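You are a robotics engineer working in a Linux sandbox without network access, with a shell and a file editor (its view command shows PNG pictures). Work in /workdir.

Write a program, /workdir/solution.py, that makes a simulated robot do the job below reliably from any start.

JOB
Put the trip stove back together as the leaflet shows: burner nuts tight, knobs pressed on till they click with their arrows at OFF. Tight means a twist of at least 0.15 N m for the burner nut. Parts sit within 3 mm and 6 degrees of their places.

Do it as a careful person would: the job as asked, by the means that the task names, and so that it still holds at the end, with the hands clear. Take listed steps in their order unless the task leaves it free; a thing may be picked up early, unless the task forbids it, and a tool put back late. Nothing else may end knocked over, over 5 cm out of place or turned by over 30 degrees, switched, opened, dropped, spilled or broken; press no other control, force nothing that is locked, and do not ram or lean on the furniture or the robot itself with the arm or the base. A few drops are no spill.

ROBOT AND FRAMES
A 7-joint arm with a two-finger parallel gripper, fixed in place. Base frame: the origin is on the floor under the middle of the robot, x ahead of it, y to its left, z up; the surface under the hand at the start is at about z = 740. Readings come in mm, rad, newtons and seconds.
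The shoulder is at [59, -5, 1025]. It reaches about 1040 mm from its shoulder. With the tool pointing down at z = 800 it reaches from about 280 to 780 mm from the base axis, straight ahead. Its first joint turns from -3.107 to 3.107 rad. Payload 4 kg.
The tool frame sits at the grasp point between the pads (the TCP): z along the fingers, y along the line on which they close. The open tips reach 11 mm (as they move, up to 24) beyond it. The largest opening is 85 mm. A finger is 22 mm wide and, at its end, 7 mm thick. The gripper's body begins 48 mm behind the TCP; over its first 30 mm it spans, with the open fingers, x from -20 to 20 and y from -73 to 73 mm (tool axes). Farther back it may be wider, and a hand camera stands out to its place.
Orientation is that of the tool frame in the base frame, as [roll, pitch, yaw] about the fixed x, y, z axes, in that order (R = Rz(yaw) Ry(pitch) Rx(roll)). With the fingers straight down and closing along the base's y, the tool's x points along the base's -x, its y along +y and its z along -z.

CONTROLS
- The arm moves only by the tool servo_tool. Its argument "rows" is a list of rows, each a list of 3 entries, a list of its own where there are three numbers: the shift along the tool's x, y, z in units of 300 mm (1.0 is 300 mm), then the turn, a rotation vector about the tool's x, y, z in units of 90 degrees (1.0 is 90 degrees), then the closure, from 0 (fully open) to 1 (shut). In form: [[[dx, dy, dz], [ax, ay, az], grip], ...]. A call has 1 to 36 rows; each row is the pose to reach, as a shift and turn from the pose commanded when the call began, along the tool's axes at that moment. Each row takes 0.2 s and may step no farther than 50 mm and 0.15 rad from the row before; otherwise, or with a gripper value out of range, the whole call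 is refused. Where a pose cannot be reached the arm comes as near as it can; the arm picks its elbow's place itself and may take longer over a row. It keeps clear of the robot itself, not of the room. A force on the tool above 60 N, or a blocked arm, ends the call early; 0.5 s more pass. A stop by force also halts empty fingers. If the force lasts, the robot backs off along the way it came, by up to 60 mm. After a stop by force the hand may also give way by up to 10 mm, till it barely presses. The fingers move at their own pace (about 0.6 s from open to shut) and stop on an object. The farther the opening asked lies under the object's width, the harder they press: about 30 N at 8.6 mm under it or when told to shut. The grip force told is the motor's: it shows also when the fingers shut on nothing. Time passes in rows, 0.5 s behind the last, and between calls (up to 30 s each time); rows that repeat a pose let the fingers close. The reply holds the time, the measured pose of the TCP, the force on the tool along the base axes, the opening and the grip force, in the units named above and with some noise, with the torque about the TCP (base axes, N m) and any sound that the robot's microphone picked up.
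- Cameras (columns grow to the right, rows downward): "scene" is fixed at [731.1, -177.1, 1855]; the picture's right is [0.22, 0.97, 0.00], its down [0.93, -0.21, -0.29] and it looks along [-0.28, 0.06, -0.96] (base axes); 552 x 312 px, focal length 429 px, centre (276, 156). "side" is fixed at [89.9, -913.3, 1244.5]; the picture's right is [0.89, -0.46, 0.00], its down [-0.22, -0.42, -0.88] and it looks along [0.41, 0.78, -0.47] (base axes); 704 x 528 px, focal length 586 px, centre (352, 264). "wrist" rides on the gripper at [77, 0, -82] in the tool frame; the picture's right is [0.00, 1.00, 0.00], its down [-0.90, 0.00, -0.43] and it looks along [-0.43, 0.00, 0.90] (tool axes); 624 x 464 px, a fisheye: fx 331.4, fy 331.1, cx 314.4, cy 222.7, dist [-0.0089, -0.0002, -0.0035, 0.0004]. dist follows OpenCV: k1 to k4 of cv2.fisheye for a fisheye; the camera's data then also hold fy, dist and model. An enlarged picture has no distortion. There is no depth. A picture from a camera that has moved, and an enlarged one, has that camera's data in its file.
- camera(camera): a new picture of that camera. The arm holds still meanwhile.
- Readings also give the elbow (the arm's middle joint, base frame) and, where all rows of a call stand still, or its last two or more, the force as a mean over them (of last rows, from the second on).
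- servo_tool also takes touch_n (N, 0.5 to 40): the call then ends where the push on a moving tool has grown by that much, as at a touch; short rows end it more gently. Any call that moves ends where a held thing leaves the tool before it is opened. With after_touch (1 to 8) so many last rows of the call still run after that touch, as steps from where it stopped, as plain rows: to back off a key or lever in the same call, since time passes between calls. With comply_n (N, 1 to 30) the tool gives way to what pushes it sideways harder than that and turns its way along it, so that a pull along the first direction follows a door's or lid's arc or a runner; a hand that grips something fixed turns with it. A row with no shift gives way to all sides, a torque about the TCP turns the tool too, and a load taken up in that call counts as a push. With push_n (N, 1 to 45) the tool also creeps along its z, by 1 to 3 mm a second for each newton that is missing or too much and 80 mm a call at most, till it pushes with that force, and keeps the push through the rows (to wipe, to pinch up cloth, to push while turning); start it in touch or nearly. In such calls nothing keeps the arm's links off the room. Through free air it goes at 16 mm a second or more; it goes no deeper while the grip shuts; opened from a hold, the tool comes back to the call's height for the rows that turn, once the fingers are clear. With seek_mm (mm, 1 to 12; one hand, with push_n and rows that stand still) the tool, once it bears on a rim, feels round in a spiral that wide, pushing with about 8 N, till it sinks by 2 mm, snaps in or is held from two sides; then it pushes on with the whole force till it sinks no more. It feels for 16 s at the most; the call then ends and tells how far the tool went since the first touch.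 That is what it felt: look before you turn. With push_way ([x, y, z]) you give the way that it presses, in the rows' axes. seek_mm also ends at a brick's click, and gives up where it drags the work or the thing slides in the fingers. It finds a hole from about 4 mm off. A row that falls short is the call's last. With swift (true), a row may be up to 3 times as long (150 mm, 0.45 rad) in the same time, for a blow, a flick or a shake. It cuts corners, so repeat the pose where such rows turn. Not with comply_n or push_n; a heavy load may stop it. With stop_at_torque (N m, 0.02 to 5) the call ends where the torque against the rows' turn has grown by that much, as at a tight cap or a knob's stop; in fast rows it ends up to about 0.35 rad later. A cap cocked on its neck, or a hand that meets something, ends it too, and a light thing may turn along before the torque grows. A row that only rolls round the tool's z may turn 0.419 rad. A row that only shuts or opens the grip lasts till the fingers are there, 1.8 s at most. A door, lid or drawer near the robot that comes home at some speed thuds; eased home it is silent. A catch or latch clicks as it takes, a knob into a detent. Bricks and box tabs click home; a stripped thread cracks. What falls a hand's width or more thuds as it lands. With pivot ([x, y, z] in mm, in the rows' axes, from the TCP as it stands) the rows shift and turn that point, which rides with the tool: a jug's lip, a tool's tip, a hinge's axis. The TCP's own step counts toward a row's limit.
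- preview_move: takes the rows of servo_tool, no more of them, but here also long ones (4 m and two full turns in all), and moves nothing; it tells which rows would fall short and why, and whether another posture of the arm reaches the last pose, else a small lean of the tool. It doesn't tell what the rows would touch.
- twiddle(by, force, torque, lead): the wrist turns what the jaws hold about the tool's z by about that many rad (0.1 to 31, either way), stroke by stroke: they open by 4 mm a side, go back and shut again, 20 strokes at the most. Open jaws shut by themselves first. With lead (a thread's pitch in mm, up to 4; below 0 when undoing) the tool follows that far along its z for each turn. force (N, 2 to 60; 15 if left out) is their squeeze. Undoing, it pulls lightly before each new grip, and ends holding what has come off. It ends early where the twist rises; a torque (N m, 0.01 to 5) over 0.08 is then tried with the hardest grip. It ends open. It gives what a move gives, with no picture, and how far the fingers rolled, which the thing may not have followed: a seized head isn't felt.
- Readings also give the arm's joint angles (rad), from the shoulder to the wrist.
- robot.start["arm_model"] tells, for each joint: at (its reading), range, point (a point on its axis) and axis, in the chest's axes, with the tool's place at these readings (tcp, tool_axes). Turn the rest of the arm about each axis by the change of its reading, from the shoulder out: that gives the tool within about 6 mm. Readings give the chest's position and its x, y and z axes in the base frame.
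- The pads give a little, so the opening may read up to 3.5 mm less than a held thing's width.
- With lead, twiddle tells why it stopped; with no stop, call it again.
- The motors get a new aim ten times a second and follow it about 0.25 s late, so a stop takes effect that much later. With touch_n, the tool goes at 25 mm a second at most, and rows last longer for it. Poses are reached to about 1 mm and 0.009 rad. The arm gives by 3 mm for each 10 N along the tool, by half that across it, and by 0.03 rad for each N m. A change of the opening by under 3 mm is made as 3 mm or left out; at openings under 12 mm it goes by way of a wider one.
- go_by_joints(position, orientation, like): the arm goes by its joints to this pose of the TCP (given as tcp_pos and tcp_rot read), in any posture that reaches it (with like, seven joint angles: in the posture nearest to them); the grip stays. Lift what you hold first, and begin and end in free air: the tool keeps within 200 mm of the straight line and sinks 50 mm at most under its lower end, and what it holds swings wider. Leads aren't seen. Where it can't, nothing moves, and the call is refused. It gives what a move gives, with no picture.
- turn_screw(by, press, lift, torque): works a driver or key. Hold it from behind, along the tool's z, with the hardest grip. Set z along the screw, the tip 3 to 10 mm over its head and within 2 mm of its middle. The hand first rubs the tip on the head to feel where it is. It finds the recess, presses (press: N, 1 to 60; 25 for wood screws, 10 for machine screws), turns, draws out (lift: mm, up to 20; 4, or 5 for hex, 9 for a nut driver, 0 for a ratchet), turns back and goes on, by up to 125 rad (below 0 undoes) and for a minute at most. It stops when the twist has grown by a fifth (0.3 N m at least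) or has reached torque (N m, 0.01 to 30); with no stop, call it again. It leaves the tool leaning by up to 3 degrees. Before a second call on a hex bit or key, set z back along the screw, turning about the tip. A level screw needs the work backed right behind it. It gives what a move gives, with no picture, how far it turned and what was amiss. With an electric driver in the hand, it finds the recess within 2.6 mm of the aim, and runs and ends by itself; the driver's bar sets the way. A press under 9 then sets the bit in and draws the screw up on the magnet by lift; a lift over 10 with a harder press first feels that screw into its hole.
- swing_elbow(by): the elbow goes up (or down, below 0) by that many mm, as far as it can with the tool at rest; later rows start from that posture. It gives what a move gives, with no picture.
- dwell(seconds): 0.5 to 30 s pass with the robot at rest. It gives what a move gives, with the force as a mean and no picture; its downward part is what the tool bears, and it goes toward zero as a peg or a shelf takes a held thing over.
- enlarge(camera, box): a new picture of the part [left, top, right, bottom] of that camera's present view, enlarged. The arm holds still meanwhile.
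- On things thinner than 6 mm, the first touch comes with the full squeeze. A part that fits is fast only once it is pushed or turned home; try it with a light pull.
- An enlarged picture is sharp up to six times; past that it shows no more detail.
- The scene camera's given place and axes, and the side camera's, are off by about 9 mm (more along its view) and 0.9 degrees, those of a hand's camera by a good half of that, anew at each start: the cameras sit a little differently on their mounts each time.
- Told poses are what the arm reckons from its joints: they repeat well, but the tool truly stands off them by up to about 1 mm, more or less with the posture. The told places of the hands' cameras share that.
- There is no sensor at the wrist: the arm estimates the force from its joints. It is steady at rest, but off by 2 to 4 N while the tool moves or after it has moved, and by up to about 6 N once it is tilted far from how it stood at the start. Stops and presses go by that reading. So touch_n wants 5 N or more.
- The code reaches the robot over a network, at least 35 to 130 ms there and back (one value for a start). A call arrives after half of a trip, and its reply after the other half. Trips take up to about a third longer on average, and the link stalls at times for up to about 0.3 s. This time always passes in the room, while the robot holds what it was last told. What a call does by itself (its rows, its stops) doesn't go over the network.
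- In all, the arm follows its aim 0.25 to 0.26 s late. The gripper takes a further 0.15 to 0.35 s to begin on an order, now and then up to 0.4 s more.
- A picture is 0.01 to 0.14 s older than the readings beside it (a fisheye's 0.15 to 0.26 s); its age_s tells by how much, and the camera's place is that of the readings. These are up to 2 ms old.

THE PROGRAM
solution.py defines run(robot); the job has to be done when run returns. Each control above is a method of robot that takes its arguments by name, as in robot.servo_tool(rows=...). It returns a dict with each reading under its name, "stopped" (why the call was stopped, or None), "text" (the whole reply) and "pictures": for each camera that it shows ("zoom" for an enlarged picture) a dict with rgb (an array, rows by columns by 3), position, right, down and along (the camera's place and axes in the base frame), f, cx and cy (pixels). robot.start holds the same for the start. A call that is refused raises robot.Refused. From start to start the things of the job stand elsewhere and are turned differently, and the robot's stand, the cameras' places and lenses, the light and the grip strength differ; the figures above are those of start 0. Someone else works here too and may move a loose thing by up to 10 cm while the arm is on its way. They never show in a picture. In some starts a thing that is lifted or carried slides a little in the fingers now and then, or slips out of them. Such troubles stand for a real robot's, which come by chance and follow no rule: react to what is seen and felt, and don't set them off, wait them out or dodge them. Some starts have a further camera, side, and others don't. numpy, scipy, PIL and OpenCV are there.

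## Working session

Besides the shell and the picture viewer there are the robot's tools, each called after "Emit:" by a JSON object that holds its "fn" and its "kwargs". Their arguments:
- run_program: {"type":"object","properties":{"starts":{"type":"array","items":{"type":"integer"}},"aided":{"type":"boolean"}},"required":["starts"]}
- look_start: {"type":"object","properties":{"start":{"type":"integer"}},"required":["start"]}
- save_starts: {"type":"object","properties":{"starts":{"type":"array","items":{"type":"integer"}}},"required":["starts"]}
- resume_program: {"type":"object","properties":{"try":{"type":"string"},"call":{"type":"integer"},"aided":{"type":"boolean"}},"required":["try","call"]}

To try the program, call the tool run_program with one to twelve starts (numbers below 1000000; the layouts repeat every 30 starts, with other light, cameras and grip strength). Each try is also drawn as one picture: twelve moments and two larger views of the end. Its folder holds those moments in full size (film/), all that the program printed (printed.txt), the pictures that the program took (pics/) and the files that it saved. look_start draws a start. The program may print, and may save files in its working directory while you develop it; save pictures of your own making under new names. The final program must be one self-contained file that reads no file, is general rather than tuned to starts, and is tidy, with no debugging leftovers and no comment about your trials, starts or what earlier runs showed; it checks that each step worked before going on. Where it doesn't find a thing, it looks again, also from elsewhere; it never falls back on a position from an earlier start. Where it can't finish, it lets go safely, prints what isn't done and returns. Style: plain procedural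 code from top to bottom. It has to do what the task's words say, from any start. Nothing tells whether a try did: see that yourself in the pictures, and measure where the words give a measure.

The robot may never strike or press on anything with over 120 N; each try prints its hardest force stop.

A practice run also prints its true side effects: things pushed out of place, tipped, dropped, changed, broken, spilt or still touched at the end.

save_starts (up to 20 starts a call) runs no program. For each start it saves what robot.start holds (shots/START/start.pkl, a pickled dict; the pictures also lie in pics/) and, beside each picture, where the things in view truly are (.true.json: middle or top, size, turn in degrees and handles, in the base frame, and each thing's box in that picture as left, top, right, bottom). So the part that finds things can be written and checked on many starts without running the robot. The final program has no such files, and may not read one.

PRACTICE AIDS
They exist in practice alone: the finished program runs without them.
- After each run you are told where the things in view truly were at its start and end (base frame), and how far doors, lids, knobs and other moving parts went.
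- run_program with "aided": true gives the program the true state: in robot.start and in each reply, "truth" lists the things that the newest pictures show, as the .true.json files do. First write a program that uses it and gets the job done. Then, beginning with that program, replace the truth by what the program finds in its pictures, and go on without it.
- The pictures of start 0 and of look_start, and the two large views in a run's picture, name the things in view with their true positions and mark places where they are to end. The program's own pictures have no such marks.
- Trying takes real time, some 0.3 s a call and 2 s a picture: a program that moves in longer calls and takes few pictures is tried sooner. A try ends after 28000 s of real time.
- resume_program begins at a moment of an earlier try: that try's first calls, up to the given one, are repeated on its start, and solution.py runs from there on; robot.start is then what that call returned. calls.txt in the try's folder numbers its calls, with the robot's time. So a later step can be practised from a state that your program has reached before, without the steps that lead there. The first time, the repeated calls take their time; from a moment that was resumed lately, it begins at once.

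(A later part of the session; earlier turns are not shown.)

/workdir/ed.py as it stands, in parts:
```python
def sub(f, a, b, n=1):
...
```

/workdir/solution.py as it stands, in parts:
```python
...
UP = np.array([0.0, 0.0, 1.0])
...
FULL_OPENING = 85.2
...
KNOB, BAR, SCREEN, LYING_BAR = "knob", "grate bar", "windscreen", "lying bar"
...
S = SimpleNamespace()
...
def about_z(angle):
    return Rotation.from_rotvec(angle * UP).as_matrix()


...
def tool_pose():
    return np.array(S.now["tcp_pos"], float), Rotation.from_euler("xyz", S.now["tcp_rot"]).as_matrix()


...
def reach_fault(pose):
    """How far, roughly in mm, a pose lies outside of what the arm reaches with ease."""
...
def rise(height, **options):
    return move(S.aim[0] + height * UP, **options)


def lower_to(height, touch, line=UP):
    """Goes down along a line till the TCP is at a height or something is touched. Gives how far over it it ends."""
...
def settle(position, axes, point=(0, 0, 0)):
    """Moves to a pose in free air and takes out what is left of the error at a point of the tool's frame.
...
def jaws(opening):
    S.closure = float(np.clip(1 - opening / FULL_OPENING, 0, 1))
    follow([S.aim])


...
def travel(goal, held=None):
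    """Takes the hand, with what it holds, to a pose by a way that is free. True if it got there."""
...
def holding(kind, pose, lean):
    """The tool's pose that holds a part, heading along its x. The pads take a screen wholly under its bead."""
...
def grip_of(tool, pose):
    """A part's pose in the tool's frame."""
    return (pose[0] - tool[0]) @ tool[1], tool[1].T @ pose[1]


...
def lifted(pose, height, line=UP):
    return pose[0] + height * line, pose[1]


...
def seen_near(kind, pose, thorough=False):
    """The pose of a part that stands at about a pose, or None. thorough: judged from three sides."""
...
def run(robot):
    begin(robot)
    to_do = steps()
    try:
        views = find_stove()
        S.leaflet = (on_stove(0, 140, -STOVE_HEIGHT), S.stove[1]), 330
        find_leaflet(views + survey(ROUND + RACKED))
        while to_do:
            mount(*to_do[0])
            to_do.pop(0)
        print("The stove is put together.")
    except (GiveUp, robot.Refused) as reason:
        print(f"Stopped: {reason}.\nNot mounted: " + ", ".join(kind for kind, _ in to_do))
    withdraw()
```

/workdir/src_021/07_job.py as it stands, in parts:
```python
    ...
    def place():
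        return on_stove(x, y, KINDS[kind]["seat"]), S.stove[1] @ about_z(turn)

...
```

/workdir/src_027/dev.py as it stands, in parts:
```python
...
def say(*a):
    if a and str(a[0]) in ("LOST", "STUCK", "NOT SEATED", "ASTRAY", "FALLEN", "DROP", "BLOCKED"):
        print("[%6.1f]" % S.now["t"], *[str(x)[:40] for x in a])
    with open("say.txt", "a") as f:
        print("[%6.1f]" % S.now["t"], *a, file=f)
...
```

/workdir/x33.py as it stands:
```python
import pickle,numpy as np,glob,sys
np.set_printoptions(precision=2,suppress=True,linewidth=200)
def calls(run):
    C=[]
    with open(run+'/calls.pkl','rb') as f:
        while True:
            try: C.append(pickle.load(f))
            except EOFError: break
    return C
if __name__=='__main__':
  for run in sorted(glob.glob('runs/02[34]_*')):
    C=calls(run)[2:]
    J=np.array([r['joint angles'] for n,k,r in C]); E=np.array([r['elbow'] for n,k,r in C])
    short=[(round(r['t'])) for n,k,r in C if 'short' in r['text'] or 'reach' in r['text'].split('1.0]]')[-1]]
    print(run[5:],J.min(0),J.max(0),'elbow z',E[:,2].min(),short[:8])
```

```bash
cd /workdir && cat > x44.py <<'EOF'
import glob,numpy as np,sys
from x33 import calls
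for run in sys.argv[1:]:
    C=calls('runs/'+run)
    print(run)
    for i,(n,k,r) in enumerate(C):
        if n=='servo_tool' and k.get('touch_n')==12 and r['grip_width']<7 and r['tcp_pos'][2]>850:
            for n2,k2,r2 in C[i-1:i+6]:
                T=[t for t in r2.get('truth') or [] if t['name']=='green windscreen']
                t=min(T,key=lambda t:np.hypot(*(np.array(t['centre'][:2])-r['tcp_pos'][:2]))) if T else None
                print('  %.1f'%r2['t'],n2[:5],len(k2.get('rows',[])),np.array(r2['tcp_pos']),np.array(r2['tcp_rot']),np.array(r2['ft_force']),r2['grip_width'],t and (t['centre'],t['tilt']))
            print()
EOF
python3 x44.py 019_start3 | cut -c1-200
```

```text
019_start3
  965.5 servo 1 [544.7 109.8 911.1] [-3.13 -0.   -0.06] [1.3 0.  2.4] 2.6 ([545.0, 110.0, 881.0], 1)
  967.8 servo 9 [546.3 108.5 879. ] [-3.13  0.   -0.06] [5.5 0.3 8.6] 2.6 ([547.0, 109.0, 849.0], 1)
  969.4 servo 1 [546.3 108.6 879. ] [-3.13  0.   -0.06] [1.7 1.  2.6] 26.1 ([547.0, 109.0, 849.0], 1)
  970.4 servo 2 [544.4 108.6 958.3] [-3.13  0.   -0.06] [0.3 1.3 1.8] 26.1 ([547.0, 109.0, 849.0], 1)
  971.3 servo 2 [544.5 108.7 958. ] [-3.13  0.   -0.06] [0.1 1.  2.1] 26.1 ([547.0, 109.0, 849.0], 1)
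  978.1 servo 30 [ 521.8 -450.2  897.3] [-3.14  0.    1.57] [-0.4 -0.5  2. ] 20.1 ([547.0, 109.0, 849.0], 1)
  979.9 servo 1 [ 520.5 -449.8  887.2] [-3.14  0.    1.57] [0.3 0.9 3.1] 12.9 ([547.0, 109.0, 849.0], 1)

  1004.0 servo 1 [641.4   1.4 911.2] [ 3.14 -0.    1.51] [-0.9 -1.   1.7] 2.6 ([642.0, 1.0, 881.0], 1)
  1006.4 servo 9 [642.3   1.5 878.6] [3.14 0.   1.51] [-0.2  0.5  7.7] 2.6 ([643.0, 1.0, 849.0], 1)
  1008.4 servo 1 [642.2   1.5 878.6] [3.14 0.   1.51] [0.7 0.3 3.7] 26.1 ([641.0, 1.0, 849.0], 3)
  1009.3 servo 2 [641.2   1.4 959.1] [ 3.13 -0.    1.51] [ 1.5 -1.   1.1] 26.1 ([641.0, 1.0, 849.0], 3)
  1010.3 servo 2 [641.7   1.1 958.1] [3.14 0.   1.51] [ 1.3 -0.6  2.2] 26.1 ([641.0, 1.0, 849.0], 3)
  1016.3 servo 26 [ 556.4 -448.6  897.1] [-3.14  0.    1.57] [-0.5  0.7  4.1] 20.1 ([641.0, 1.0, 849.0], 3)
  1018.1 servo 1 [ 554.9 -448.8  887.3] [-3.14  0.    1.57] [1.  2.1 1.2] 12.9 ([641.0, 1.0, 849.0], 3)

  1039.5 servo 1 [ 629.5 -195.1  911.4] [3.13 0.   1.51] [0.5 1.6 1.6] 2.6 ([641.0, 1.0, 849.0], 3)
  1041.9 servo 9 [ 629.7 -194.4  878.8] [3.13 0.   1.51] [-1.8  1.  11.1] 2.6 ([641.0, 1.0, 849.0], 3)
  1043.5 servo 1 [ 629.6 -194.3  878.9] [3.13 0.   1.51] [-0.1  0.3  5.4] 26.1 ([641.0, 1.0, 849.0], 3)
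  1044.4 servo 2 [ 629.8 -194.   958.1] [3.13 0.   1.51] [0.4 0.2 2.3] 26.1 ([641.0, 1.0, 849.0], 3)
  1045.4 servo 2 [ 630.  -194.1  957.7] [3.13 0.   1.51] [0.3 0.1 2.9] 26.1 ([641.0, 1.0, 849.0], 3)
  1051.7 servo 28 [ 599.1 -424.9  897.6] [ 3.14  0.   -1.56] [0.6 0.8 2.9] 20.1 ([641.0, 1.0, 849.0], 3)
  1054.2 servo 7 [ 597.3 -450.3  909.4] [ 3.14  0.   -1.57] [-0.8  1.1  2.9] 20.1 ([641.0, 1.0, 849.0], 3)

  1076.2 servo 1 [ 523.  -290.8  911.2] [-3.13  0.   -0.06] [-0.5  0.4  1.1] 2.6 ([523.0, -291.0, 881.0], 1)
  1078.6 servo 9 [ 523.4 -291.   879. ] [-3.13  0.   -0.06] [-1.4  1.3  9.4] 2.6 ([523.0, -291.0, 849.0], 1)
  1080.2 servo 1 [ 523.3 -291.   879. ] [-3.13  0.   -0.06] [0.  0.5 3.4] 26.1 ([523.0, -288.0, 849.0], 3)
  1081.2 servo 2 [ 523.2 -290.6  958. ] [-3.14  0.   -0.06] [-0.2  0.   2.5] 26.1 ([523.0, -288.0, 849.0], 3)
  1082.1 servo 2 [ 523.2 -290.2  958. ] [-3.13  0.   -0.06] [-0.5 -0.6  2.2] 26.1 ([523.0, -288.0, 849.0], 3)
  1085.9 servo 15 [ 465.2  -85.3 1073.9] [-3.14 -0.23 -0.06] [ 0.8 -0.5  2.7] 26.1 ([523.0, -288.0, 849.0], 3)
```

```bash
cd /workdir && cat > x45.py <<'EOF'
import glob,re,numpy as np,io,contextlib
with contextlib.redirect_stdout(io.StringIO()):
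    import x43
truth={(r[4],r[0]):r for r in x43.rows}
out=[[],[],[],[]]
for run in sorted(glob.glob('runs/019_*')+glob.glob('runs/020_*')+glob.glob('runs/023_*')):
    L=[l for l in open(run+'/say.txt') if 'there windscreen False' in l or re.search(r'there windscreen \[',l)]
    if len(L)!=4: continue
    for i,l in enumerate(L):
        v=np.array(re.search(r'\[([^\[\]]*)\] [\d.]+$',l.strip()).group(1).split(),float)
        t=truth.get((run[5:],i))
        out[i].append((v[1],v[0],t and t[1].round(1),t and t[2],run[5:],l.split()[-1]))
for i in range(4):
    print('place',i)
    for o in sorted(out[i],key=lambda o:o[0]): print('   ',*o)
EOF
python3 x45.py
```

```text
place 0
    -5.39 -0.51 None None 023_start1004 0.76
    -5.38 -0.37 [-197.9   10.8] 3 020_start43 0.96
    -5.32 0.42 [-197.8    9.9] 3 020_start34 0.93
    -5.2 -0.58 [-197.7   10.3] 3 019_start0 0.91
    -5.06 0.43 None None 020_start6 0.96
    -4.94 -0.25 [-197.9   10.6] 3 019_start13 0.85
    -4.36 -0.03 None None 023_start1009 0.94
    -4.1 -0.41 [-197.5   10.3] 3 019_start4 0.63
    -3.96 1.0 None None 023_start1011 0.79
    -2.8 -0.44 [-199.    11.1] 2 020_start7 0.88
    -1.82 -0.35 [-199.    10.9] 1 020_start25 0.84
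    -1.59 -0.27 None None 023_start1006 0.89
    -1.35 0.23 [-198.2   10.8] 3 019_start3 0.91
    -1.06 0.01 [-199.9   10.7] 0 020_start13 0.73
    -0.98 -0.51 None None 023_start1001 0.91
    -0.91 0.41 [-200.4   10.6] 0 020_start1 0.69
    -0.58 -0.76 None None 023_start1008 0.87
    -0.46 0.06 [-200.6   10.5] 0 020_start31 0.88
    -0.27 -1.13 None None 023_start1002 0.92
    -0.26 -0.11 None None 020_start4 0.72
    0.31 0.4 None None 023_start1003 0.87
    0.53 -0.24 None None 023_start1007 0.86
    0.77 0.45 [-200.5   11.2] 1 019_start16 0.81
    1.28 0.29 [-200.2   11. ] 1 019_start15 0.94
    1.83 0.19 [-201.    10.6] 1 020_start19 0.90
    1.95 0.59 [-201.2   11. ] 1 019_start10 0.87
    2.2 0.4 None None 023_start1000 0.97
    2.36 0.49 [-201.    11.1] 1 020_start37 0.82
    3.25 0.5 None None 023_start1010 0.70
    3.33 -0.5 [-202.4   10. ] 3 020_start22 0.91
    4.74 -0.62 [-203.    10.1] 3 019_start14 0.97
    4.8 0.24 None None 023_start1005 0.84
place 1
    -5.28 0.86 None None 023_start1010 0.96
    -5.03 0.45 None None 023_start1004 0.90
    -4.88 0.49 [-98. 111.] 3 019_start3 0.91
    -4.56 -0.04 None None 023_start1001 0.94
    -4.11 0.05 [-98.5 110.7] 3 019_start14 0.92
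    -3.9 -0.71 [-99.3 110.6] 3 020_start19 0.92
    -3.5 -0.35 [-98.3 111.1] 3 019_start16 0.92
    -3.05 0.63 None None 023_start1007 0.92
    -2.92 0.13 [-98.2 111.5] 2 020_start31 0.93
    -2.72 -0.27 None None 020_start4 0.96
    -2.4 0.43 [-97.7 111.2] 2 019_start10 0.89
    -1.91 0.59 [-97.5 112.5] 1 020_start37 0.96
    -1.29 0.41 [-97.7 112.3] 1 019_start0 1.00
    -1.14 0.36 [-97.7 112.4] 1 019_start13 0.96
    -1.09 -0.23 [-98.1 112.5] 1 020_start1 0.97
    -0.85 0.17 [-98.1 112.2] 1 020_start34 0.96
    -0.83 0.27 [-97.5 112.5] 1 020_start43 0.97
    -0.72 0.74 [-96.7 111.5] 3 019_start15 0.92
    -0.69 -0.22 [-98.5 113.5] 0 020_start7 0.89
    -0.54 0.24 None None 023_start1003 0.98
    0.73 -0.2 None None 023_start1000 0.88
    1.06 0.33 None None 023_start1008 0.87
    1.22 0.61 [-97.6 113.1] 0 020_start22 0.94
    1.3 0.65 None None 023_start1009 0.99
    1.93 -0.7 None None 023_start1006 0.92
    2.05 0.15 [-97.6 115.5] 3 020_start13 0.47
    2.14 0.82 None None 020_start6 0.91
    2.29 0.22 None None 023_start1002 0.88
    2.91 0.78 None None 023_start1011 0.90
    3.47 0.23 [-97.1 114. ] 2 020_start25 0.87
    4.47 0.88 None None 023_start1005 0.88
    5.13 0.97 [-97.7 115.4] 2 019_start4 0.70
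place 2
    -5.56 1.06 None None 020_start7 0.91
    -5.36 0.83 None None 023_start1010 0.92
    -4.88 0.53 None None 023_start1005 0.87
    -4.45 0.01 None None 019_start13 0.87
    -4.3 0.43 None None 023_start1008 0.87
    -4.15 0.22 None None 023_start1001 0.80
    -4.06 0.0 None None 020_start1 0.92
    -3.98 0.12 None None 023_start1007 0.79
    -3.49 0.34 [  0.6 -15.8] 1 019_start0 0.80
    -3.31 -0.15 [  1.3 -12.8] 1 019_start10 0.78
    -2.81 0.97 None None 019_start3 0.84
    -2.44 0.87 None None 023_start1002 0.94
    -2.09 0.35 None None 020_start34 1.00
    -2.0 0.39 None None 020_start4 0.82
    -1.33 0.35 None None 020_start25 0.99
    -1.2 0.89 None None 019_start16 0.91
    -1.18 0.35 None None 019_start4 0.80
    -0.78 0.47 None None 023_start1003 1.00
    -0.57 0.41 None None 020_start31 0.86
    -0.54 0.81 None None 019_start14 0.93
    -0.42 0.61 None None 020_start6 0.93
    -0.17 -0.81 None None 019_start15 0.66
    0.17 0.77 None None 023_start1006 0.96
    0.49 0.56 None None 023_start1000 0.82
    0.76 0.33 None None 020_start19 0.96
    0.77 0.52 None None 023_start1004 0.91
    0.92 -0.09 None None 023_start1009 1.00
    1.57 0.65 None None 020_start37 0.91
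    1.59 0.64 None None 020_start22 0.90
    2.06 0.72 None None 023_start1011 0.77
    4.21 0.6 [  0.1 -14.1] 0 020_start13 0.78
    5.31 0.25 [  0.1 -14.1] 0 020_start43 0.90
place 3
    -4.46 0.4 [202.1  11.1] 3 020_start25 0.94
    -2.17 -0.37 [201.4  10.2] 2 020_start13 0.80
    -2.13 -0.46 [201.7  10.3] 2 020_start19 0.94
    -1.96 1.38 [201.3  12.3] 2 019_start10 0.94
    -1.1 -0.09 [200.3  11.8] 1 020_start34 0.76
    -1.0 -0.04 [200.3  11.2] 1 019_start0 0.85
    -0.92 -2.53 None None 023_start1009 0.78
    -0.5 0.5 [201.  12.] 1 020_start7 0.94
    -0.46 -0.27 [200.   10.3] 1 019_start14 0.95
    -0.46 0.28 [200.7  10.4] 1 019_start4 1.00
    -0.41 -1.97 None None 023_start1002 0.67
    -0.3 -0.08 None None 023_start1001 0.94
    -0.2 0.69 [200.4  10.2] 0 020_start43 0.87
    -0.2 0.96 None None 023_start1007 0.74
    -0.15 -0.22 None None 023_start1006 0.91
    -0.11 0.96 [198.2  11.4] 3 019_start15 0.77
    -0.04 0.76 None None 023_start1005 0.74
    0.13 -0.31 None None 023_start1004 0.95
    0.38 0.23 None None 023_start1008 0.81
    0.62 -0.85 None None 023_start1010 0.92
    2.22 0.57 None None 023_start1000 0.93
    2.86 0.07 [199.3  11.6] 1 019_start13 0.92
    2.93 -0.1 None None 020_start4 0.85
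    3.39 -0.79 [198.2  10.1] 3 020_start1 0.53
    3.42 -1.29 None None 023_start1003 0.96
    3.62 -0.82 [198.   10.1] 3 020_start31 0.58
    3.99 0.2 [197.  12.] 3 020_start37 0.59
    4.19 0.6 [197.4  10.8] 3 020_start22 0.65
    5.03 -0.0 [197.6  10.4] 3 019_start3 0.92
    5.31 0.57 None None 023_start1011 0.93
    5.44 -0.3 [198.  10.] 3 019_start16 0.92
    5.76 -0.06 None None 020_start6 0.91
```

```bash
cd /workdir && cat > x46.py <<'EOF'
import glob,numpy as np,sys
from x33 import calls
for run in sorted(glob.glob('runs/019_*')+glob.glob('runs/020_*')):
    C=calls(run); H=[]
    for n,k,r in C:
        for t in r.get('truth') or []:
            if t['name']=='green windscreen' and t['centre'][2]==849:
                c=np.array(t['centre'][:2]); 
                h=[h for h in H if np.hypot(*(h['c']-c))<8]
                if not h: h=[dict(c=c,log=[])]; H+=h
                L=h[0]['log']
                if not L or L[-1][1]!=t['tilt']: L.append((round(r['t'],1),t['tilt'],int(r['grip_width']),int(np.linalg.norm(np.array(r['tcp_pos'])-t['centre']))))
    print(run[5:],[h['log'] for h in H if len(h['log'])>1 and h['log'][-1][0]-h['log'][0][0]>2.6])
EOF
python3 x46.py | cut -c1-330
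```

```text
019_start0 [[(1047.3, 1, 3, 31), (1049.5, 3, 10, 30), (1051.6, 1, 2, 30)]]
019_start10 [[(1064.3, 1, 2, 30), (1066.3, 3, 10, 31), (1068.2, 1, 3, 32), (1086.0, 3, 10, 33), (1086.7, 4, 10, 32), (1087.8, 1, 3, 32), (1105.6, 2, 10, 32), (1106.4, 3, 10, 32), (1107.5, 0, 3, 32), (1123.3, 1, 3, 32), (1125.3, 0, 10, 33), (1127.2, 1, 3, 32), (1145.0, 2, 10, 32), (1145.8, 3, 10, 32), (1146.9, 1, 3, 32), (1165.4,
019_start12 [[(1020.4, 1, 2, 30), (1022.5, 3, 10, 31), (1024.3, 0, 2, 30), (1025.3, 1, 2, 30), (1043.6, 0, 2, 30), (1045.7, 2, 10, 30), (1047.7, 0, 2, 30), (1069.0, 1, 10, 30), (1071.0, 0, 2, 30), (1165.5, 1, 2, 27), (1167.6, 2, 10, 27), (1168.4, 1, 10, 28), (1169.6, 0, 2, 28), (1185.8, 1, 2, 28), (1208.4, 2, 10, 28), (1210.4, 0
019_start13 []
019_start14 []
019_start15 [[(1011.6, 1, 2, 31), (1046.2, 3, 2, 197)]]
019_start16 []
019_start3 [[(967.8, 1, 2, 30), (1006.4, 3, 2, 145)]]
019_start4 []
019_start7 []
020_start1 [[(224.6, 1, 3, 29), (264.6, 0, 25, 147)]]
020_start13 [[(259.8, 1, 2, 31), (291.0, 0, 5, 208)], [(290.2, 0, 5, 55), (292.4, 1, 9, 54), (294.4, 2, 9, 30), (295.7, 0, 2, 30)]]
020_start19 []
020_start22 []
020_start25 []
020_start31 []
020_start34 []
020_start37 []
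020_start4 []
020_start43 [[(232.4, 0, 3, 32), (264.0, 1, 26, 30)], [(243.5, 1, 3, 32), (247.6, 0, 2, 30)]]
020_start6 []
020_start7 []
```

```bash
cd /workdir && cat >> src/08_set.py <<'EOF'


def straighten(place):
    """Looks whether the screen at a place leans in its slot, and if so draws it upright by its bead."""
    ways = [holding(SCREEN, (place[0] + 33 * UP, place[1] @ about_z(turn)), lean)
            for lean in sorted(np.arange(-0.48, 0.41, 0.04), key=abs) for turn in (0, np.pi)]
    pinch = min(ways, key=lambda pose: reach_fault(pose) + reach_fault(lifted(pose, 50)))
    S.closure = 1 - 26 / FULL_OPENING
    for attempt in range(5):
        travel(lifted(pinch, 50))
        seen = seen_near(SCREEN, place)
        lean = 0.0 if seen is None else grip_of(place, seen)[0][1]
        say("LEAN", attempt, seen is not None, "%.1f" % lean, S.now["tcp_rot"])
        if seen is not None and abs(lean) < 2.5:
            return True
        pinch = lifted(pinch, -0.6 * np.sign(lean), place[1][:, 1])
        if attempt < 4 and settle(*lifted(pinch, 22)) and lower_to(pinch[0][2], 7) < 4:
            settle(*pinch)
            jaws(0)
            say("pinched", S.now["grip_width"], grip_of(place, tool_pose())[0], S.now["ft_force"])
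            jaws(26)
        rise(50)
    return False
EOF
python3 - <<'EOF'
from ed import sub
sub('09_','''        print("The stove is put together.")
''','''        upright = [straighten(part["pose"]) for part in S.mounted[::-1] if part["kind"] == SCREEN]
        print("The stove is put together." if all(upright) else "All parts are on, but a windscreen leans in its slot.")
''')
sub('dev.py','"DROP", "BLOCKED")','"DROP", "BLOCKED", "LEAN")')
EOF
cat > src/t10.py <<'EOF'
def dev_steps(s):
    return s[16:20]
EOF
cat src/0*.py src/dev.py src/t10.py > solution.py && python3 lint.py | tail -3
```

```text
undefined []
unused {'outline_of', 'DEVLOG', 'run', 'time'}
long [1299, 1649]
```

Emit:
{"fn": "run_program", "kwargs": {"starts": [2,3,4,6,14,15,22,24], "aided": true}}

```text
start 2: the program ran to its end; ended at 270 s after 179 calls; force stops 0; side effects: none; picture: runs/028_start2/film.png
truly, at the start (base frame, mm): trip stove middle [444.0, 349.0, 792.0], turned -44.0 degrees; drip pan middle [99.0, 458.0, 748.0], turned -47.0 degrees; brass flame ring middle [48.0, 571.0, 744.0], turned -107.0 degrees; copper simmer ring middle [154.0, 761.0, 744.0], turned 148.0 degrees; copper simmer ring middle [432.0, 722.0, 744.0], turned 157.0 degrees; black burner plate middle [298.0, 202.0, 744.0], turned 28.0 degrees; brass flame ring middle [28.0, 681.0, 744.0], turned 0.0 degrees; black burner plate middle [438.0, 76.0, 744.0], turned 138.0 degrees; drip pan middle [200.0, 540.0, 748.0], turned -37.0 degrees; iron grate bar middle [525.0, 55.0, 779.0], turned -45.0 degrees; iron grate bar middle [554.0, 26.0, 779.0], turned -45.0 degrees; green windscreen middle [687.0, 121.0, 802.0], turned -45.0 degrees; green windscreen middle [654.0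, 89.0, 802.0], turned -45.0 degrees; iron grate bar middle [584.0, -4.0, 779.0], turned -45.0 degrees; iron grate bar middle [614.0, -34.0, 779.0], turned -45.0 degrees; green windscreen middle [743.0, 178.0, 802.0], turned -45.0 degrees
truly, at the end (base frame, mm): trip stove middle [444.0, 349.0, 792.0], turned -44.0 degrees; drip pan middle [99.0, 458.0, 748.0], turned -47.0 degrees; brass flame ring middle [48.0, 571.0, 744.0], turned -107.0 degrees; copper simmer ring middle [154.0, 761.0, 744.0], turned 148.0 degrees; copper simmer ring middle [432.0, 722.0, 744.0], turned 157.0 degrees; black burner plate middle [298.0, 202.0, 744.0], turned 28.0 degrees; brass flame ring middle [28.0, 681.0, 744.0], turned 0.0 degrees; black burner plate middle [438.0, 76.0, 744.0], turned 138.0 degrees; drip pan middle [200.0, 540.0, 748.0], turned -37.0 degrees; iron grate bar middle [525.0, 55.0, 779.0], turned -45.0 degrees; iron grate bar middle [554.0, 26.0, 779.0], turned -45.0 degrees; green windscreen middle [446.0, 504.0, 849.0], turned -44.0 degrees; green windscreen middle [299.0, 500.0, 849.0], turned -134.0 degrees; iron grate bar middle [584.0, -4.0, 779.0], turned -45.0 degrees; iron grate bar middle [614.0, -34.0, 779.0], turned -45.0 degrees; green windscreen middle [590.0, 224.0, 849.0], turned -134.0 degrees
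[ 199.9] LEAN 0 True -0.2 [-3.136, -0.004, 0.81]
[ 203.5] LEAN 0 True -2.4 [-3.138, 0.005, -0.766]
[ 205.8] LEAN 0 True -4.7 [-3.138, 0.005, -0.764]
[ 220.2] LEAN 1 True -4.1 [-3.138, 0.005, -0.764]
[ 231.9] LEAN 2 True -4.7 [-3.139, 0.005, -0.763]
[ 243.8] LEAN 3 True 1.8 [-3.138, 0.005, -0.763]
[ 247.5] LEAN 0 True -4.8 [3.14, -0.005, 0.808]
[ 258.4] LEAN 1 True -4.2 [-3.138, 0.0, 0.806]
[ 267.7] LEAN 2 True 1.1 [-3.14, 0.0, 0.808]
The stove is put together.

start 3: the program ran to its end; ended at 212 s after 125 calls; force stops 0; side effects: none; picture: runs/028_start3/film.png
truly, at the start (base frame, mm): trip stove middle [524.0, -98.0, 792.0], turned -94.0 degrees; drip pan middle [336.0, 218.0, 748.0], turned -85.0 degrees; brass flame ring middle [321.0, 381.0, 744.0], turned -125.0 degrees; copper simmer ring middle [493.0, 436.0, 744.0], turned -141.0 degrees; copper simmer ring middle [640.0, 297.0, 744.0], turned 149.0 degrees; black burner plate middle [322.0, -295.0, 744.0], turned -135.0 degrees; brass flame ring middle [727.0, 208.0, 744.0], turned -161.0 degrees; black burner plate middle [317.0, -143.0, 744.0], turned -96.0 degrees; drip pan middle [473.0, 199.0, 748.0], turned -87.0 degrees; iron grate bar middle [360.0, -382.0, 779.0], turned -90.0 degrees; iron grate bar middle [360.0, -424.0, 779.0], turned -90.0 degrees; green windscreen middle [521.0, -450.0, 802.0], turned -90.0 degrees; green windscreen middle [475.0, -450.0, 802.0], turned -90.0 degrees; iron grate bar middle [360.0, -466.0, 779.0], turned -90.0 degrees; iron grate bar middle [360.0, -508.0, 779.0], turned -90.0 degrees; green windscreen middle [601.0, -450.0, 802.0], turned -90.0 degrees
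truly, at the end (base frame, mm): trip stove middle [524.0, -98.0, 792.0], turned -94.0 degrees; drip pan middle [336.0, 218.0, 748.0], turned -85.0 degrees; brass flame ring middle [321.0, 381.0, 744.0], turned -125.0 degrees; copper simmer ring middle [493.0, 436.0, 744.0], turned -141.0 degrees; copper simmer ring middle [640.0, 297.0, 744.0], turned 149.0 degrees; black burner plate middle [322.0, -295.0, 744.0], turned -135.0 degrees; brass flame ring middle [727.0, 208.0, 744.0], turned -161.0 degrees; black burner plate middle [317.0, -143.0, 744.0], turned -96.0 degrees; drip pan middle [473.0, 199.0, 748.0], turned -87.0 degrees; iron grate bar middle [360.0, -382.0, 779.0], turned -90.0 degrees; iron grate bar middle [360.0, -424.0, 779.0], turned -90.0 degrees; green windscreen middle [642.0, 1.0, 849.0], turned -94.0 degrees; green windscreen middle [547.0, 110.0, 849.0], turned -4.0 degrees; iron grate bar middle [360.0, -466.0, 779.0], turned -90.0 degrees; iron grate bar middle [360.0, -508.0, 779.0], turned -90.0 degrees; green windscreen middle [523.0, -288.0, 849.0], turned -4.0 degrees
[ 200.4] LEAN 0 True -0.6 [-3.135, 0.002, -0.059]
[ 203.9] LEAN 0 True 0.6 [-3.138, 0.001, -1.632]
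[ 206.0] LEAN 0 True -2.2 [-3.142, 0.005, -1.632]
[ 209.6] LEAN 0 True -0.3 [-3.136, 0.002, -0.058]
The stove is put together.

start 4: the program ran to its end; ended at 236 s after 149 calls; force stops 0; side effects: none; picture: runs/028_start4/film.png
truly, at the start (base frame, mm): trip stove middle [483.0, -152.0, 792.0], turned -92.0 degrees; drip pan middle [261.0, 205.0, 748.0], turned -2.0 degrees; brass flame ring middle [629.0, 249.0, 744.0], turned -131.0 degrees; copper simmer ring middle [239.0, 388.0, 744.0], turned -77.0 degrees; copper simmer ring middle [597.0, 158.0, 744.0], turned -17.0 degrees; black burner plate middle [289.0, -114.0, 744.0], turned -161.0 degrees; brass flame ring middle [332.0, 349.0, 744.0], turned 4.0 degrees; black burner plate middle [248.0, -339.0, 744.0], turned 62.0 degrees; drip pan middle [403.0, 169.0, 748.0], turned -111.0 degrees; iron grate bar middle [310.0, -432.0, 779.0], turned -90.0 degrees; iron grate bar middle [310.0, -474.0, 779.0], turned -90.0 degrees; green windscreen middle [471.0, -500.0, 802.0], turned -90.0 degrees; green windscreen middle [425.0, -500.0, 802.0], turned -90.0 degrees; iron grate bar middle [310.0, -516.0, 779.0], turned -90.0 degrees; iron grate bar middle [310.0, -558.0, 779.0], turned -90.0 degrees; green windscreen middle [551.0, -500.0, 802.0], turned -90.0 degrees
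truly, at the end (base frame, mm): trip stove middle [483.0, -152.0, 792.0], turned -92.0 degrees; drip pan middle [261.0, 205.0, 748.0], turned -2.0 degrees; brass flame ring middle [629.0, 249.0, 744.0], turned -131.0 degrees; copper simmer ring middle [239.0, 388.0, 744.0], turned -77.0 degrees; copper simmer ring middle [597.0, 158.0, 744.0], turned -17.0 degrees; black burner plate middle [289.0, -114.0, 744.0], turned -161.0 degrees; brass flame ring middle [332.0, 349.0, 744.0], turned 4.0 degrees; black burner plate middle [248.0, -339.0, 744.0], turned 62.0 degrees; drip pan middle [403.0, 169.0, 748.0], turned -111.0 degrees; iron grate bar middle [310.0, -432.0, 779.0], turned -90.0 degrees; iron grate bar middle [310.0, -474.0, 779.0], turned -90.0 degrees; green windscreen middle [598.0, -50.0, 849.0], turned -92.0 degrees; green windscreen middle [499.0, 56.0, 849.0], turned -2.0 degrees; iron grate bar middle [310.0, -516.0, 779.0], turned -90.0 degrees; iron grate bar middle [310.0, -558.0, 779.0], turned -90.0 degrees; green windscreen middle [487.0, -342.0, 849.0], turned -2.0 degrees
[ 195.6] LEAN 0 True 3.4 [3.141, -0.003, -0.03]
[ 204.3] LEAN 1 True -0.8 [-3.141, -0.004, -0.032]
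[ 207.8] LEAN 0 True 2.8 [-3.138, -0.004, -1.599]
[ 216.4] LEAN 1 True 2.4 [-3.136, -0.004, -1.599]
[ 218.6] LEAN 0 True 5.2 [-3.14, 0.0, -1.6]
[ 229.6] LEAN 1 True -0.5 [-3.14, 0.0, -1.6]
[ 233.2] LEAN 0 True 0.1 [3.14, 0.003, -0.028]
The stove is put together.

start 6: the program ran to its end; ended at 246 s after 151 calls; force stops 0; side effects: none; picture: runs/028_start6/film.png
truly, at the start (base frame, mm): trip stove middle [527.0, -65.0, 792.0], turned -91.0 degrees; drip pan middle [330.0, 260.0, 748.0], turned -103.0 degrees; brass flame ring middle [627.0, 424.0, 744.0], turned -106.0 degrees; copper simmer ring middle [476.0, 365.0, 744.0], turned 101.0 degrees; copper simmer ring middle [633.0, 223.0, 744.0], turned -172.0 degrees; black burner plate middle [341.0, -48.0, 744.0], turned -81.0 degrees; brass flame ring middle [348.0, 376.0, 744.0], turned 106.0 degrees; black burner plate middle [317.0, -215.0, 744.0], turned 72.0 degrees; drip pan middle [473.0, 249.0, 748.0], turned -90.0 degrees; iron grate bar middle [360.0, -332.0, 779.0], turned -90.0 degrees; iron grate bar middle [360.0, -374.0, 779.0], turned -90.0 degrees; green windscreen middle [521.0, -400.0, 802.0], turned -90.0 degrees; green windscreen middle [475.0, -400.0, 802.0], turned -90.0 degrees; iron grate bar middle [360.0, -416.0, 779.0], turned -90.0 degrees; iron grate bar middle [360.0, -458.0, 779.0], turned -90.0 degrees; green windscreen middle [601.0, -400.0, 802.0], turned -90.0 degrees
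truly, at the end (base frame, mm): trip stove middle [527.0, -65.0, 792.0], turned -91.0 degrees; drip pan middle [330.0, 260.0, 748.0], turned -103.0 degrees; brass flame ring middle [627.0, 424.0, 744.0], turned -106.0 degrees; copper simmer ring middle [476.0, 365.0, 744.0], turned 101.0 degrees; copper simmer ring middle [633.0, 223.0, 744.0], turned -172.0 degrees; black burner plate middle [341.0, -48.0, 744.0], turned -81.0 degrees; brass flame ring middle [348.0, 376.0, 744.0], turned 106.0 degrees; black burner plate middle [317.0, -215.0, 744.0], turned 72.0 degrees; drip pan middle [473.0, 249.0, 748.0], turned -90.0 degrees; iron grate bar middle [360.0, -332.0, 779.0], turned -90.0 degrees; iron grate bar middle [360.0, -374.0, 779.0], turned -90.0 degrees; green windscreen middle [640.0, 38.0, 849.0], turned -91.0 degrees; green windscreen middle [541.0, 144.0, 849.0], turned -1.0 degrees; iron grate bar middle [360.0, -416.0, 779.0], turned -90.0 degrees; iron grate bar middle [360.0, -458.0, 779.0], turned -90.0 degrees; green windscreen middle [534.0, -257.0, 849.0], turned -1.0 degrees
[ 204.9] LEAN 0 True 1.2 [3.14, 0.0, -0.018]
[ 208.4] LEAN 0 True -0.8 [-3.138, 0.002, -1.585]
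[ 211.4] LEAN 0 True -2.5 [-3.138, 0.002, -1.583]
[ 214.9] LEAN 0 True -4.8 [3.138, 0.0, -0.019]
[ 224.7] LEAN 1 True -5.0 [3.138, 0.0, -0.021]
[ 232.7] LEAN 2 True -3.8 [3.138, 0.0, -0.021]
[ 243.2] LEAN 3 True 2.5 [3.138, 0.0, -0.021]
The stove is put together.

start 14: the program ran to its end; ended at 215 s after 130 calls; force stops 0; side effects: none; picture: runs/028_start14/film.png
truly, at the start (base frame, mm): trip stove middle [546.0, -162.0, 792.0], turned -90.0 degrees; drip pan middle [353.0, 144.0, 748.0], turned 145.0 degrees; brass flame ring middle [545.0, 278.0, 744.0], turned 166.0 degrees; copper simmer ring middle [308.0, 323.0, 744.0], turned 154.0 degrees; copper simmer ring middle [322.0, 399.0, 744.0], turned 19.0 degrees; black burner plate middle [333.0, -119.0, 744.0], turned -118.0 degrees; brass flame ring middle [461.0, 341.0, 744.0], turned 5.0 degrees; black burner plate middle [311.0, -258.0, 744.0], turned 113.0 degrees; drip pan middle [710.0, 207.0, 748.0], turned -10.0 degrees; iron grate bar middle [360.0, -432.0, 779.0], turned -90.0 degrees; iron grate bar middle [360.0, -474.0, 779.0], turned -90.0 degrees; green windscreen middle [521.0, -500.0, 802.0], turned -90.0 degrees; green windscreen middle [475.0, -500.0, 802.0], turned -90.0 degrees; iron grate bar middle [360.0, -516.0, 779.0], turned -90.0 degrees; iron grate bar middle [360.0, -558.0, 779.0], turned -90.0 degrees; green windscreen middle [601.0, -500.0, 802.0], turned -90.0 degrees
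truly, at the end (base frame, mm): trip stove middle [546.0, -162.0, 792.0], turned -90.0 degrees; drip pan middle [353.0, 144.0, 748.0], turned 145.0 degrees; brass flame ring middle [545.0, 278.0, 744.0], turned 166.0 degrees; copper simmer ring middle [308.0, 323.0, 744.0], turned 154.0 degrees; copper simmer ring middle [322.0, 399.0, 744.0], turned 19.0 degrees; black burner plate middle [333.0, -119.0, 744.0], turned -118.0 degrees; brass flame ring middle [461.0, 341.0, 744.0], turned 5.0 degrees; black burner plate middle [311.0, -258.0, 744.0], turned 113.0 degrees; drip pan middle [710.0, 207.0, 748.0], turned -10.0 degrees; iron grate bar middle [360.0, -432.0, 779.0], turned -90.0 degrees; iron grate bar middle [360.0, -474.0, 779.0], turned -90.0 degrees; green windscreen middle [658.0, -57.0, 849.0], turned -91.0 degrees; green windscreen middle [557.0, 45.0, 849.0], turned 0.0 degrees; iron grate bar middle [360.0, -516.0, 779.0], turned -90.0 degrees; iron grate bar middle [360.0, -558.0, 779.0], turned -90.0 degrees; green windscreen middle [555.0, -354.0, 849.0], turned -1.0 degrees
[ 202.3] LEAN 0 True 0.1 [-3.138, -0.003, -0.012]
[ 205.8] LEAN 0 True 1.3 [-3.138, 0.007, -1.579]
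[ 208.8] LEAN 0 True -1.1 [-3.138, 0.007, -1.579]
[ 212.3] LEAN 0 True -2.3 [-3.138, 0.0, -0.009]
The stove is put together.

start 15: the program ran to its end; ended at 272 s after 194 calls; force stops 0; side effects: none; picture: runs/028_start15/film.png
truly, at the start (base frame, mm): trip stove middle [465.0, 310.0, 792.0], turned -41.0 degrees; drip pan middle [125.0, 420.0, 748.0], turned -35.0 degrees; brass flame ring middle [12.0, 520.0, 744.0], turned -16.0 degrees; copper simmer ring middle [122.0, 564.0, 744.0], turned -68.0 degrees; copper simmer ring middle [51.0, 612.0, 744.0], turned -20.0 degrees; black burner plate middle [423.0, 73.0, 744.0], turned 88.0 degrees; brass flame ring middle [317.0, 758.0, 744.0], turned 28.0 degrees; black burner plate middle [312.0, 156.0, 744.0], turned 82.0 degrees; drip pan middle [232.0, 516.0, 748.0], turned -46.0 degrees; iron grate bar middle [560.0, 20.0, 779.0], turned -45.0 degrees; iron grate bar middle [590.0, -10.0, 779.0], turned -45.0 degrees; green windscreen middle [722.0, 86.0, 802.0], turned -45.0 degrees; green windscreen middle [689.0, 53.0, 802.0], turned -45.0 degrees; iron grate bar middle [619.0, -39.0, 779.0], turned -45.0 degrees; iron grate bar middle [649.0, -69.0, 779.0], turned -45.0 degrees; green windscreen middle [778.0, 142.0, 802.0], turned -45.0 degrees
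truly, at the end (base frame, mm): trip stove middle [465.0, 310.0, 792.0], turned -41.0 degrees; drip pan middle [125.0, 420.0, 748.0], turned -35.0 degrees; brass flame ring middle [12.0, 520.0, 744.0], turned -16.0 degrees; copper simmer ring middle [122.0, 564.0, 744.0], turned -68.0 degrees; copper simmer ring middle [51.0, 612.0, 744.0], turned -20.0 degrees; black burner plate middle [423.0, 73.0, 744.0], turned 88.0 degrees; brass flame ring middle [317.0, 758.0, 744.0], turned 28.0 degrees; black burner plate middle [312.0, 156.0, 744.0], turned 82.0 degrees; drip pan middle [232.0, 516.0, 748.0], turned -46.0 degrees; iron grate bar middle [560.0, 20.0, 779.0], turned -45.0 degrees; iron grate bar middle [590.0, -10.0, 779.0], turned -45.0 degrees; green windscreen middle [459.0, 464.0, 849.0], turned -41.0 degrees; green windscreen middle [316.0, 454.0, 849.0], turned -131.0 degrees; iron grate bar middle [619.0, -39.0, 779.0], turned -45.0 degrees; iron grate bar middle [649.0, -69.0, 779.0], turned -45.0 degrees; green windscreen middle [617.0, 191.0, 849.0], turned -131.0 degrees
[ 192.9] LEAN 0 True -0.4 [3.142, 0.003, 0.857]
[ 196.4] LEAN 0 True 5.1 [3.14, 0.007, -0.716]
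[ 207.3] LEAN 1 True 4.6 [-3.141, 0.007, -0.716]
[ 218.1] LEAN 2 True -1.6 [-3.141, 0.007, -0.716]
[ 220.2] LEAN 0 True 4.5 [-3.141, 0.005, -0.716]
[ 231.0] LEAN 1 True -1.3 [-3.142, 0.005, -0.716]
[ 234.5] LEAN 0 True 4.0 [-3.14, -0.002, 0.855]
[ 246.4] LEAN 1 True 4.8 [-3.14, -0.002, 0.855]
[ 254.1] LEAN 2 True 4.3 [-3.14, -0.002, 0.853]
[ 261.9] LEAN 3 True 3.5 [3.142, -0.002, 0.853]
[ 269.6] LEAN 4 True -2.3 [3.142, -0.002, 0.853]
The stove is put together.

start 22: the program ran to its end; ended at 208 s after 126 calls; force stops 0; side effects: none; picture: runs/028_start22/film.png
truly, at the start (base frame, mm): trip stove middle [469.0, 309.0, 792.0], turned -43.0 degrees; drip pan middle [102.0, 399.0, 748.0], turned 129.0 degrees; brass flame ring middle [14.0, 487.0, 744.0], turned -54.0 degrees; copper simmer ring middle [281.0, 714.0, 744.0], turned -4.0 degrees; copper simmer ring middle [145.0, 641.0, 744.0], turned 143.0 degrees; black burner plate middle [309.0, 208.0, 744.0], turned -37.0 degrees; brass flame ring middle [-26.0, 576.0, 744.0], turned 136.0 degrees; black burner plate middle [425.0, 61.0, 744.0], turned -149.0 degrees; drip pan middle [196.0, 529.0, 748.0], turned -61.0 degrees; iron grate bar middle [560.0, 20.0, 779.0], turned -45.0 degrees; iron grate bar middle [590.0, -10.0, 779.0], turned -45.0 degrees; green windscreen middle [722.0, 86.0, 802.0], turned -45.0 degrees; green windscreen middle [689.0, 53.0, 802.0], turned -45.0 degrees; iron grate bar middle [619.0, -39.0, 779.0], turned -45.0 degrees; iron grate bar middle [649.0, -69.0, 779.0], turned -45.0 degrees; green windscreen middle [778.0, 142.0, 802.0], turned -45.0 degrees
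truly, at the end (base frame, mm): trip stove middle [469.0, 309.0, 792.0], turned -43.0 degrees; drip pan middle [102.0, 399.0, 748.0], turned 129.0 degrees; brass flame ring middle [14.0, 487.0, 744.0], turned -54.0 degrees; copper simmer ring middle [281.0, 714.0, 744.0], turned -4.0 degrees; copper simmer ring middle [145.0, 641.0, 744.0], turned 143.0 degrees; black burner plate middle [309.0, 208.0, 744.0], turned -37.0 degrees; brass flame ring middle [-26.0, 576.0, 744.0], turned 136.0 degrees; black burner plate middle [425.0, 61.0, 744.0], turned -149.0 degrees; drip pan middle [196.0, 529.0, 748.0], turned -61.0 degrees; iron grate bar middle [560.0, 20.0, 779.0], turned -45.0 degrees; iron grate bar middle [590.0, -10.0, 779.0], turned -45.0 degrees; green windscreen middle [469.0, 464.0, 849.0], turned -43.0 degrees; green windscreen middle [324.0, 459.0, 849.0], turned -133.0 degrees; iron grate bar middle [619.0, -39.0, 779.0], turned -45.0 degrees; iron grate bar middle [649.0, -69.0, 779.0], turned -45.0 degrees; green windscreen middle [617.0, 186.0, 849.0], turned -133.0 degrees
[ 195.2] LEAN 0 True -0.7 [-3.14, 0.0, 0.822]
[ 198.7] LEAN 0 True 0.6 [3.14, 0.0, -0.754]
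[ 201.7] LEAN 0 True 0.8 [3.14, 0.0, -0.754]
[ 205.2] LEAN 0 True -0.7 [3.14, 0.0, 0.82]
The stove is put together.

start 24: the program ran to its end; ended at 245 s after 162 calls; force stops 0; side effects: none; picture: runs/028_start24/film.png
truly, at the start (base frame, mm): trip stove middle [565.0, -11.0, 792.0], turned -92.0 degrees; drip pan middle [381.0, 308.0, 748.0], turned -79.0 degrees; brass flame ring middle [506.0, 279.0, 744.0], turned 3.0 degrees; copper simmer ring middle [700.0, 288.0, 744.0], turned -89.0 degrees; copper simmer ring middle [683.0, 398.0, 744.0], turned -145.0 degrees; black burner plate middle [358.0, 45.0, 744.0], turned -116.0 degrees; brass flame ring middle [578.0, 489.0, 744.0], turned -95.0 degrees; black burner plate middle [372.0, -186.0, 744.0], turned -21.0 degrees; drip pan middle [427.0, 509.0, 748.0], turned 61.0 degrees; iron grate bar middle [410.0, -282.0, 779.0], turned -90.0 degrees; iron grate bar middle [410.0, -324.0, 779.0], turned -90.0 degrees; green windscreen middle [571.0, -350.0, 802.0], turned -90.0 degrees; green windscreen middle [525.0, -350.0, 802.0], turned -90.0 degrees; iron grate bar middle [410.0, -366.0, 779.0], turned -90.0 degrees; iron grate bar middle [410.0, -408.0, 779.0], turned -90.0 degrees; green windscreen middle [651.0, -350.0, 802.0], turned -90.0 degrees
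truly, at the end (base frame, mm): trip stove middle [565.0, -11.0, 792.0], turned -92.0 degrees; drip pan middle [381.0, 308.0, 748.0], turned -79.0 degrees; brass flame ring middle [506.0, 279.0, 744.0], turned 3.0 degrees; copper simmer ring middle [700.0, 288.0, 744.0], turned -89.0 degrees; copper simmer ring middle [683.0, 398.0, 744.0], turned -145.0 degrees; black burner plate middle [358.0, 45.0, 744.0], turned -116.0 degrees; brass flame ring middle [578.0, 489.0, 744.0], turned -95.0 degrees; black burner plate middle [372.0, -186.0, 744.0], turned -21.0 degrees; drip pan middle [427.0, 509.0, 748.0], turned 61.0 degrees; iron grate bar middle [410.0, -282.0, 779.0], turned -90.0 degrees; iron grate bar middle [410.0, -324.0, 779.0], turned -90.0 degrees; green windscreen middle [682.0, 91.0, 849.0], turned -92.0 degrees; green windscreen middle [582.0, 194.0, 849.0], turned -2.0 degrees; iron grate bar middle [410.0, -366.0, 779.0], turned -90.0 degrees; iron grate bar middle [410.0, -408.0, 779.0], turned -90.0 degrees; green windscreen middle [571.0, -203.0, 849.0], turned -2.0 degrees
[ 192.3] LEAN 0 True -0.4 [-3.142, 0.0, -0.033]
[ 195.8] LEAN 0 True -4.2 [-3.138, 0.0, -1.6]
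[ 204.4] LEAN 1 True -4.8 [-3.138, 0.0, -1.6]
[ 212.1] LEAN 2 True -4.4 [-3.138, 0.0, -1.6]
[ 219.8] LEAN 3 True -4.4 [-3.138, 0.0, -1.6]
[ 227.3] LEAN 4 True -4.0 [-3.138, 0.0, -1.601]
[ 231.5] LEAN 0 True -5.2 [-3.138, 0.0, -1.6]
[ 239.2] LEAN 1 True 0.1 [-3.138, 0.0, -1.6]
[ 242.7] LEAN 0 True -1.0 [3.141, -0.007, -0.032]
All parts are on, but a windscreen leans in its slot.
```

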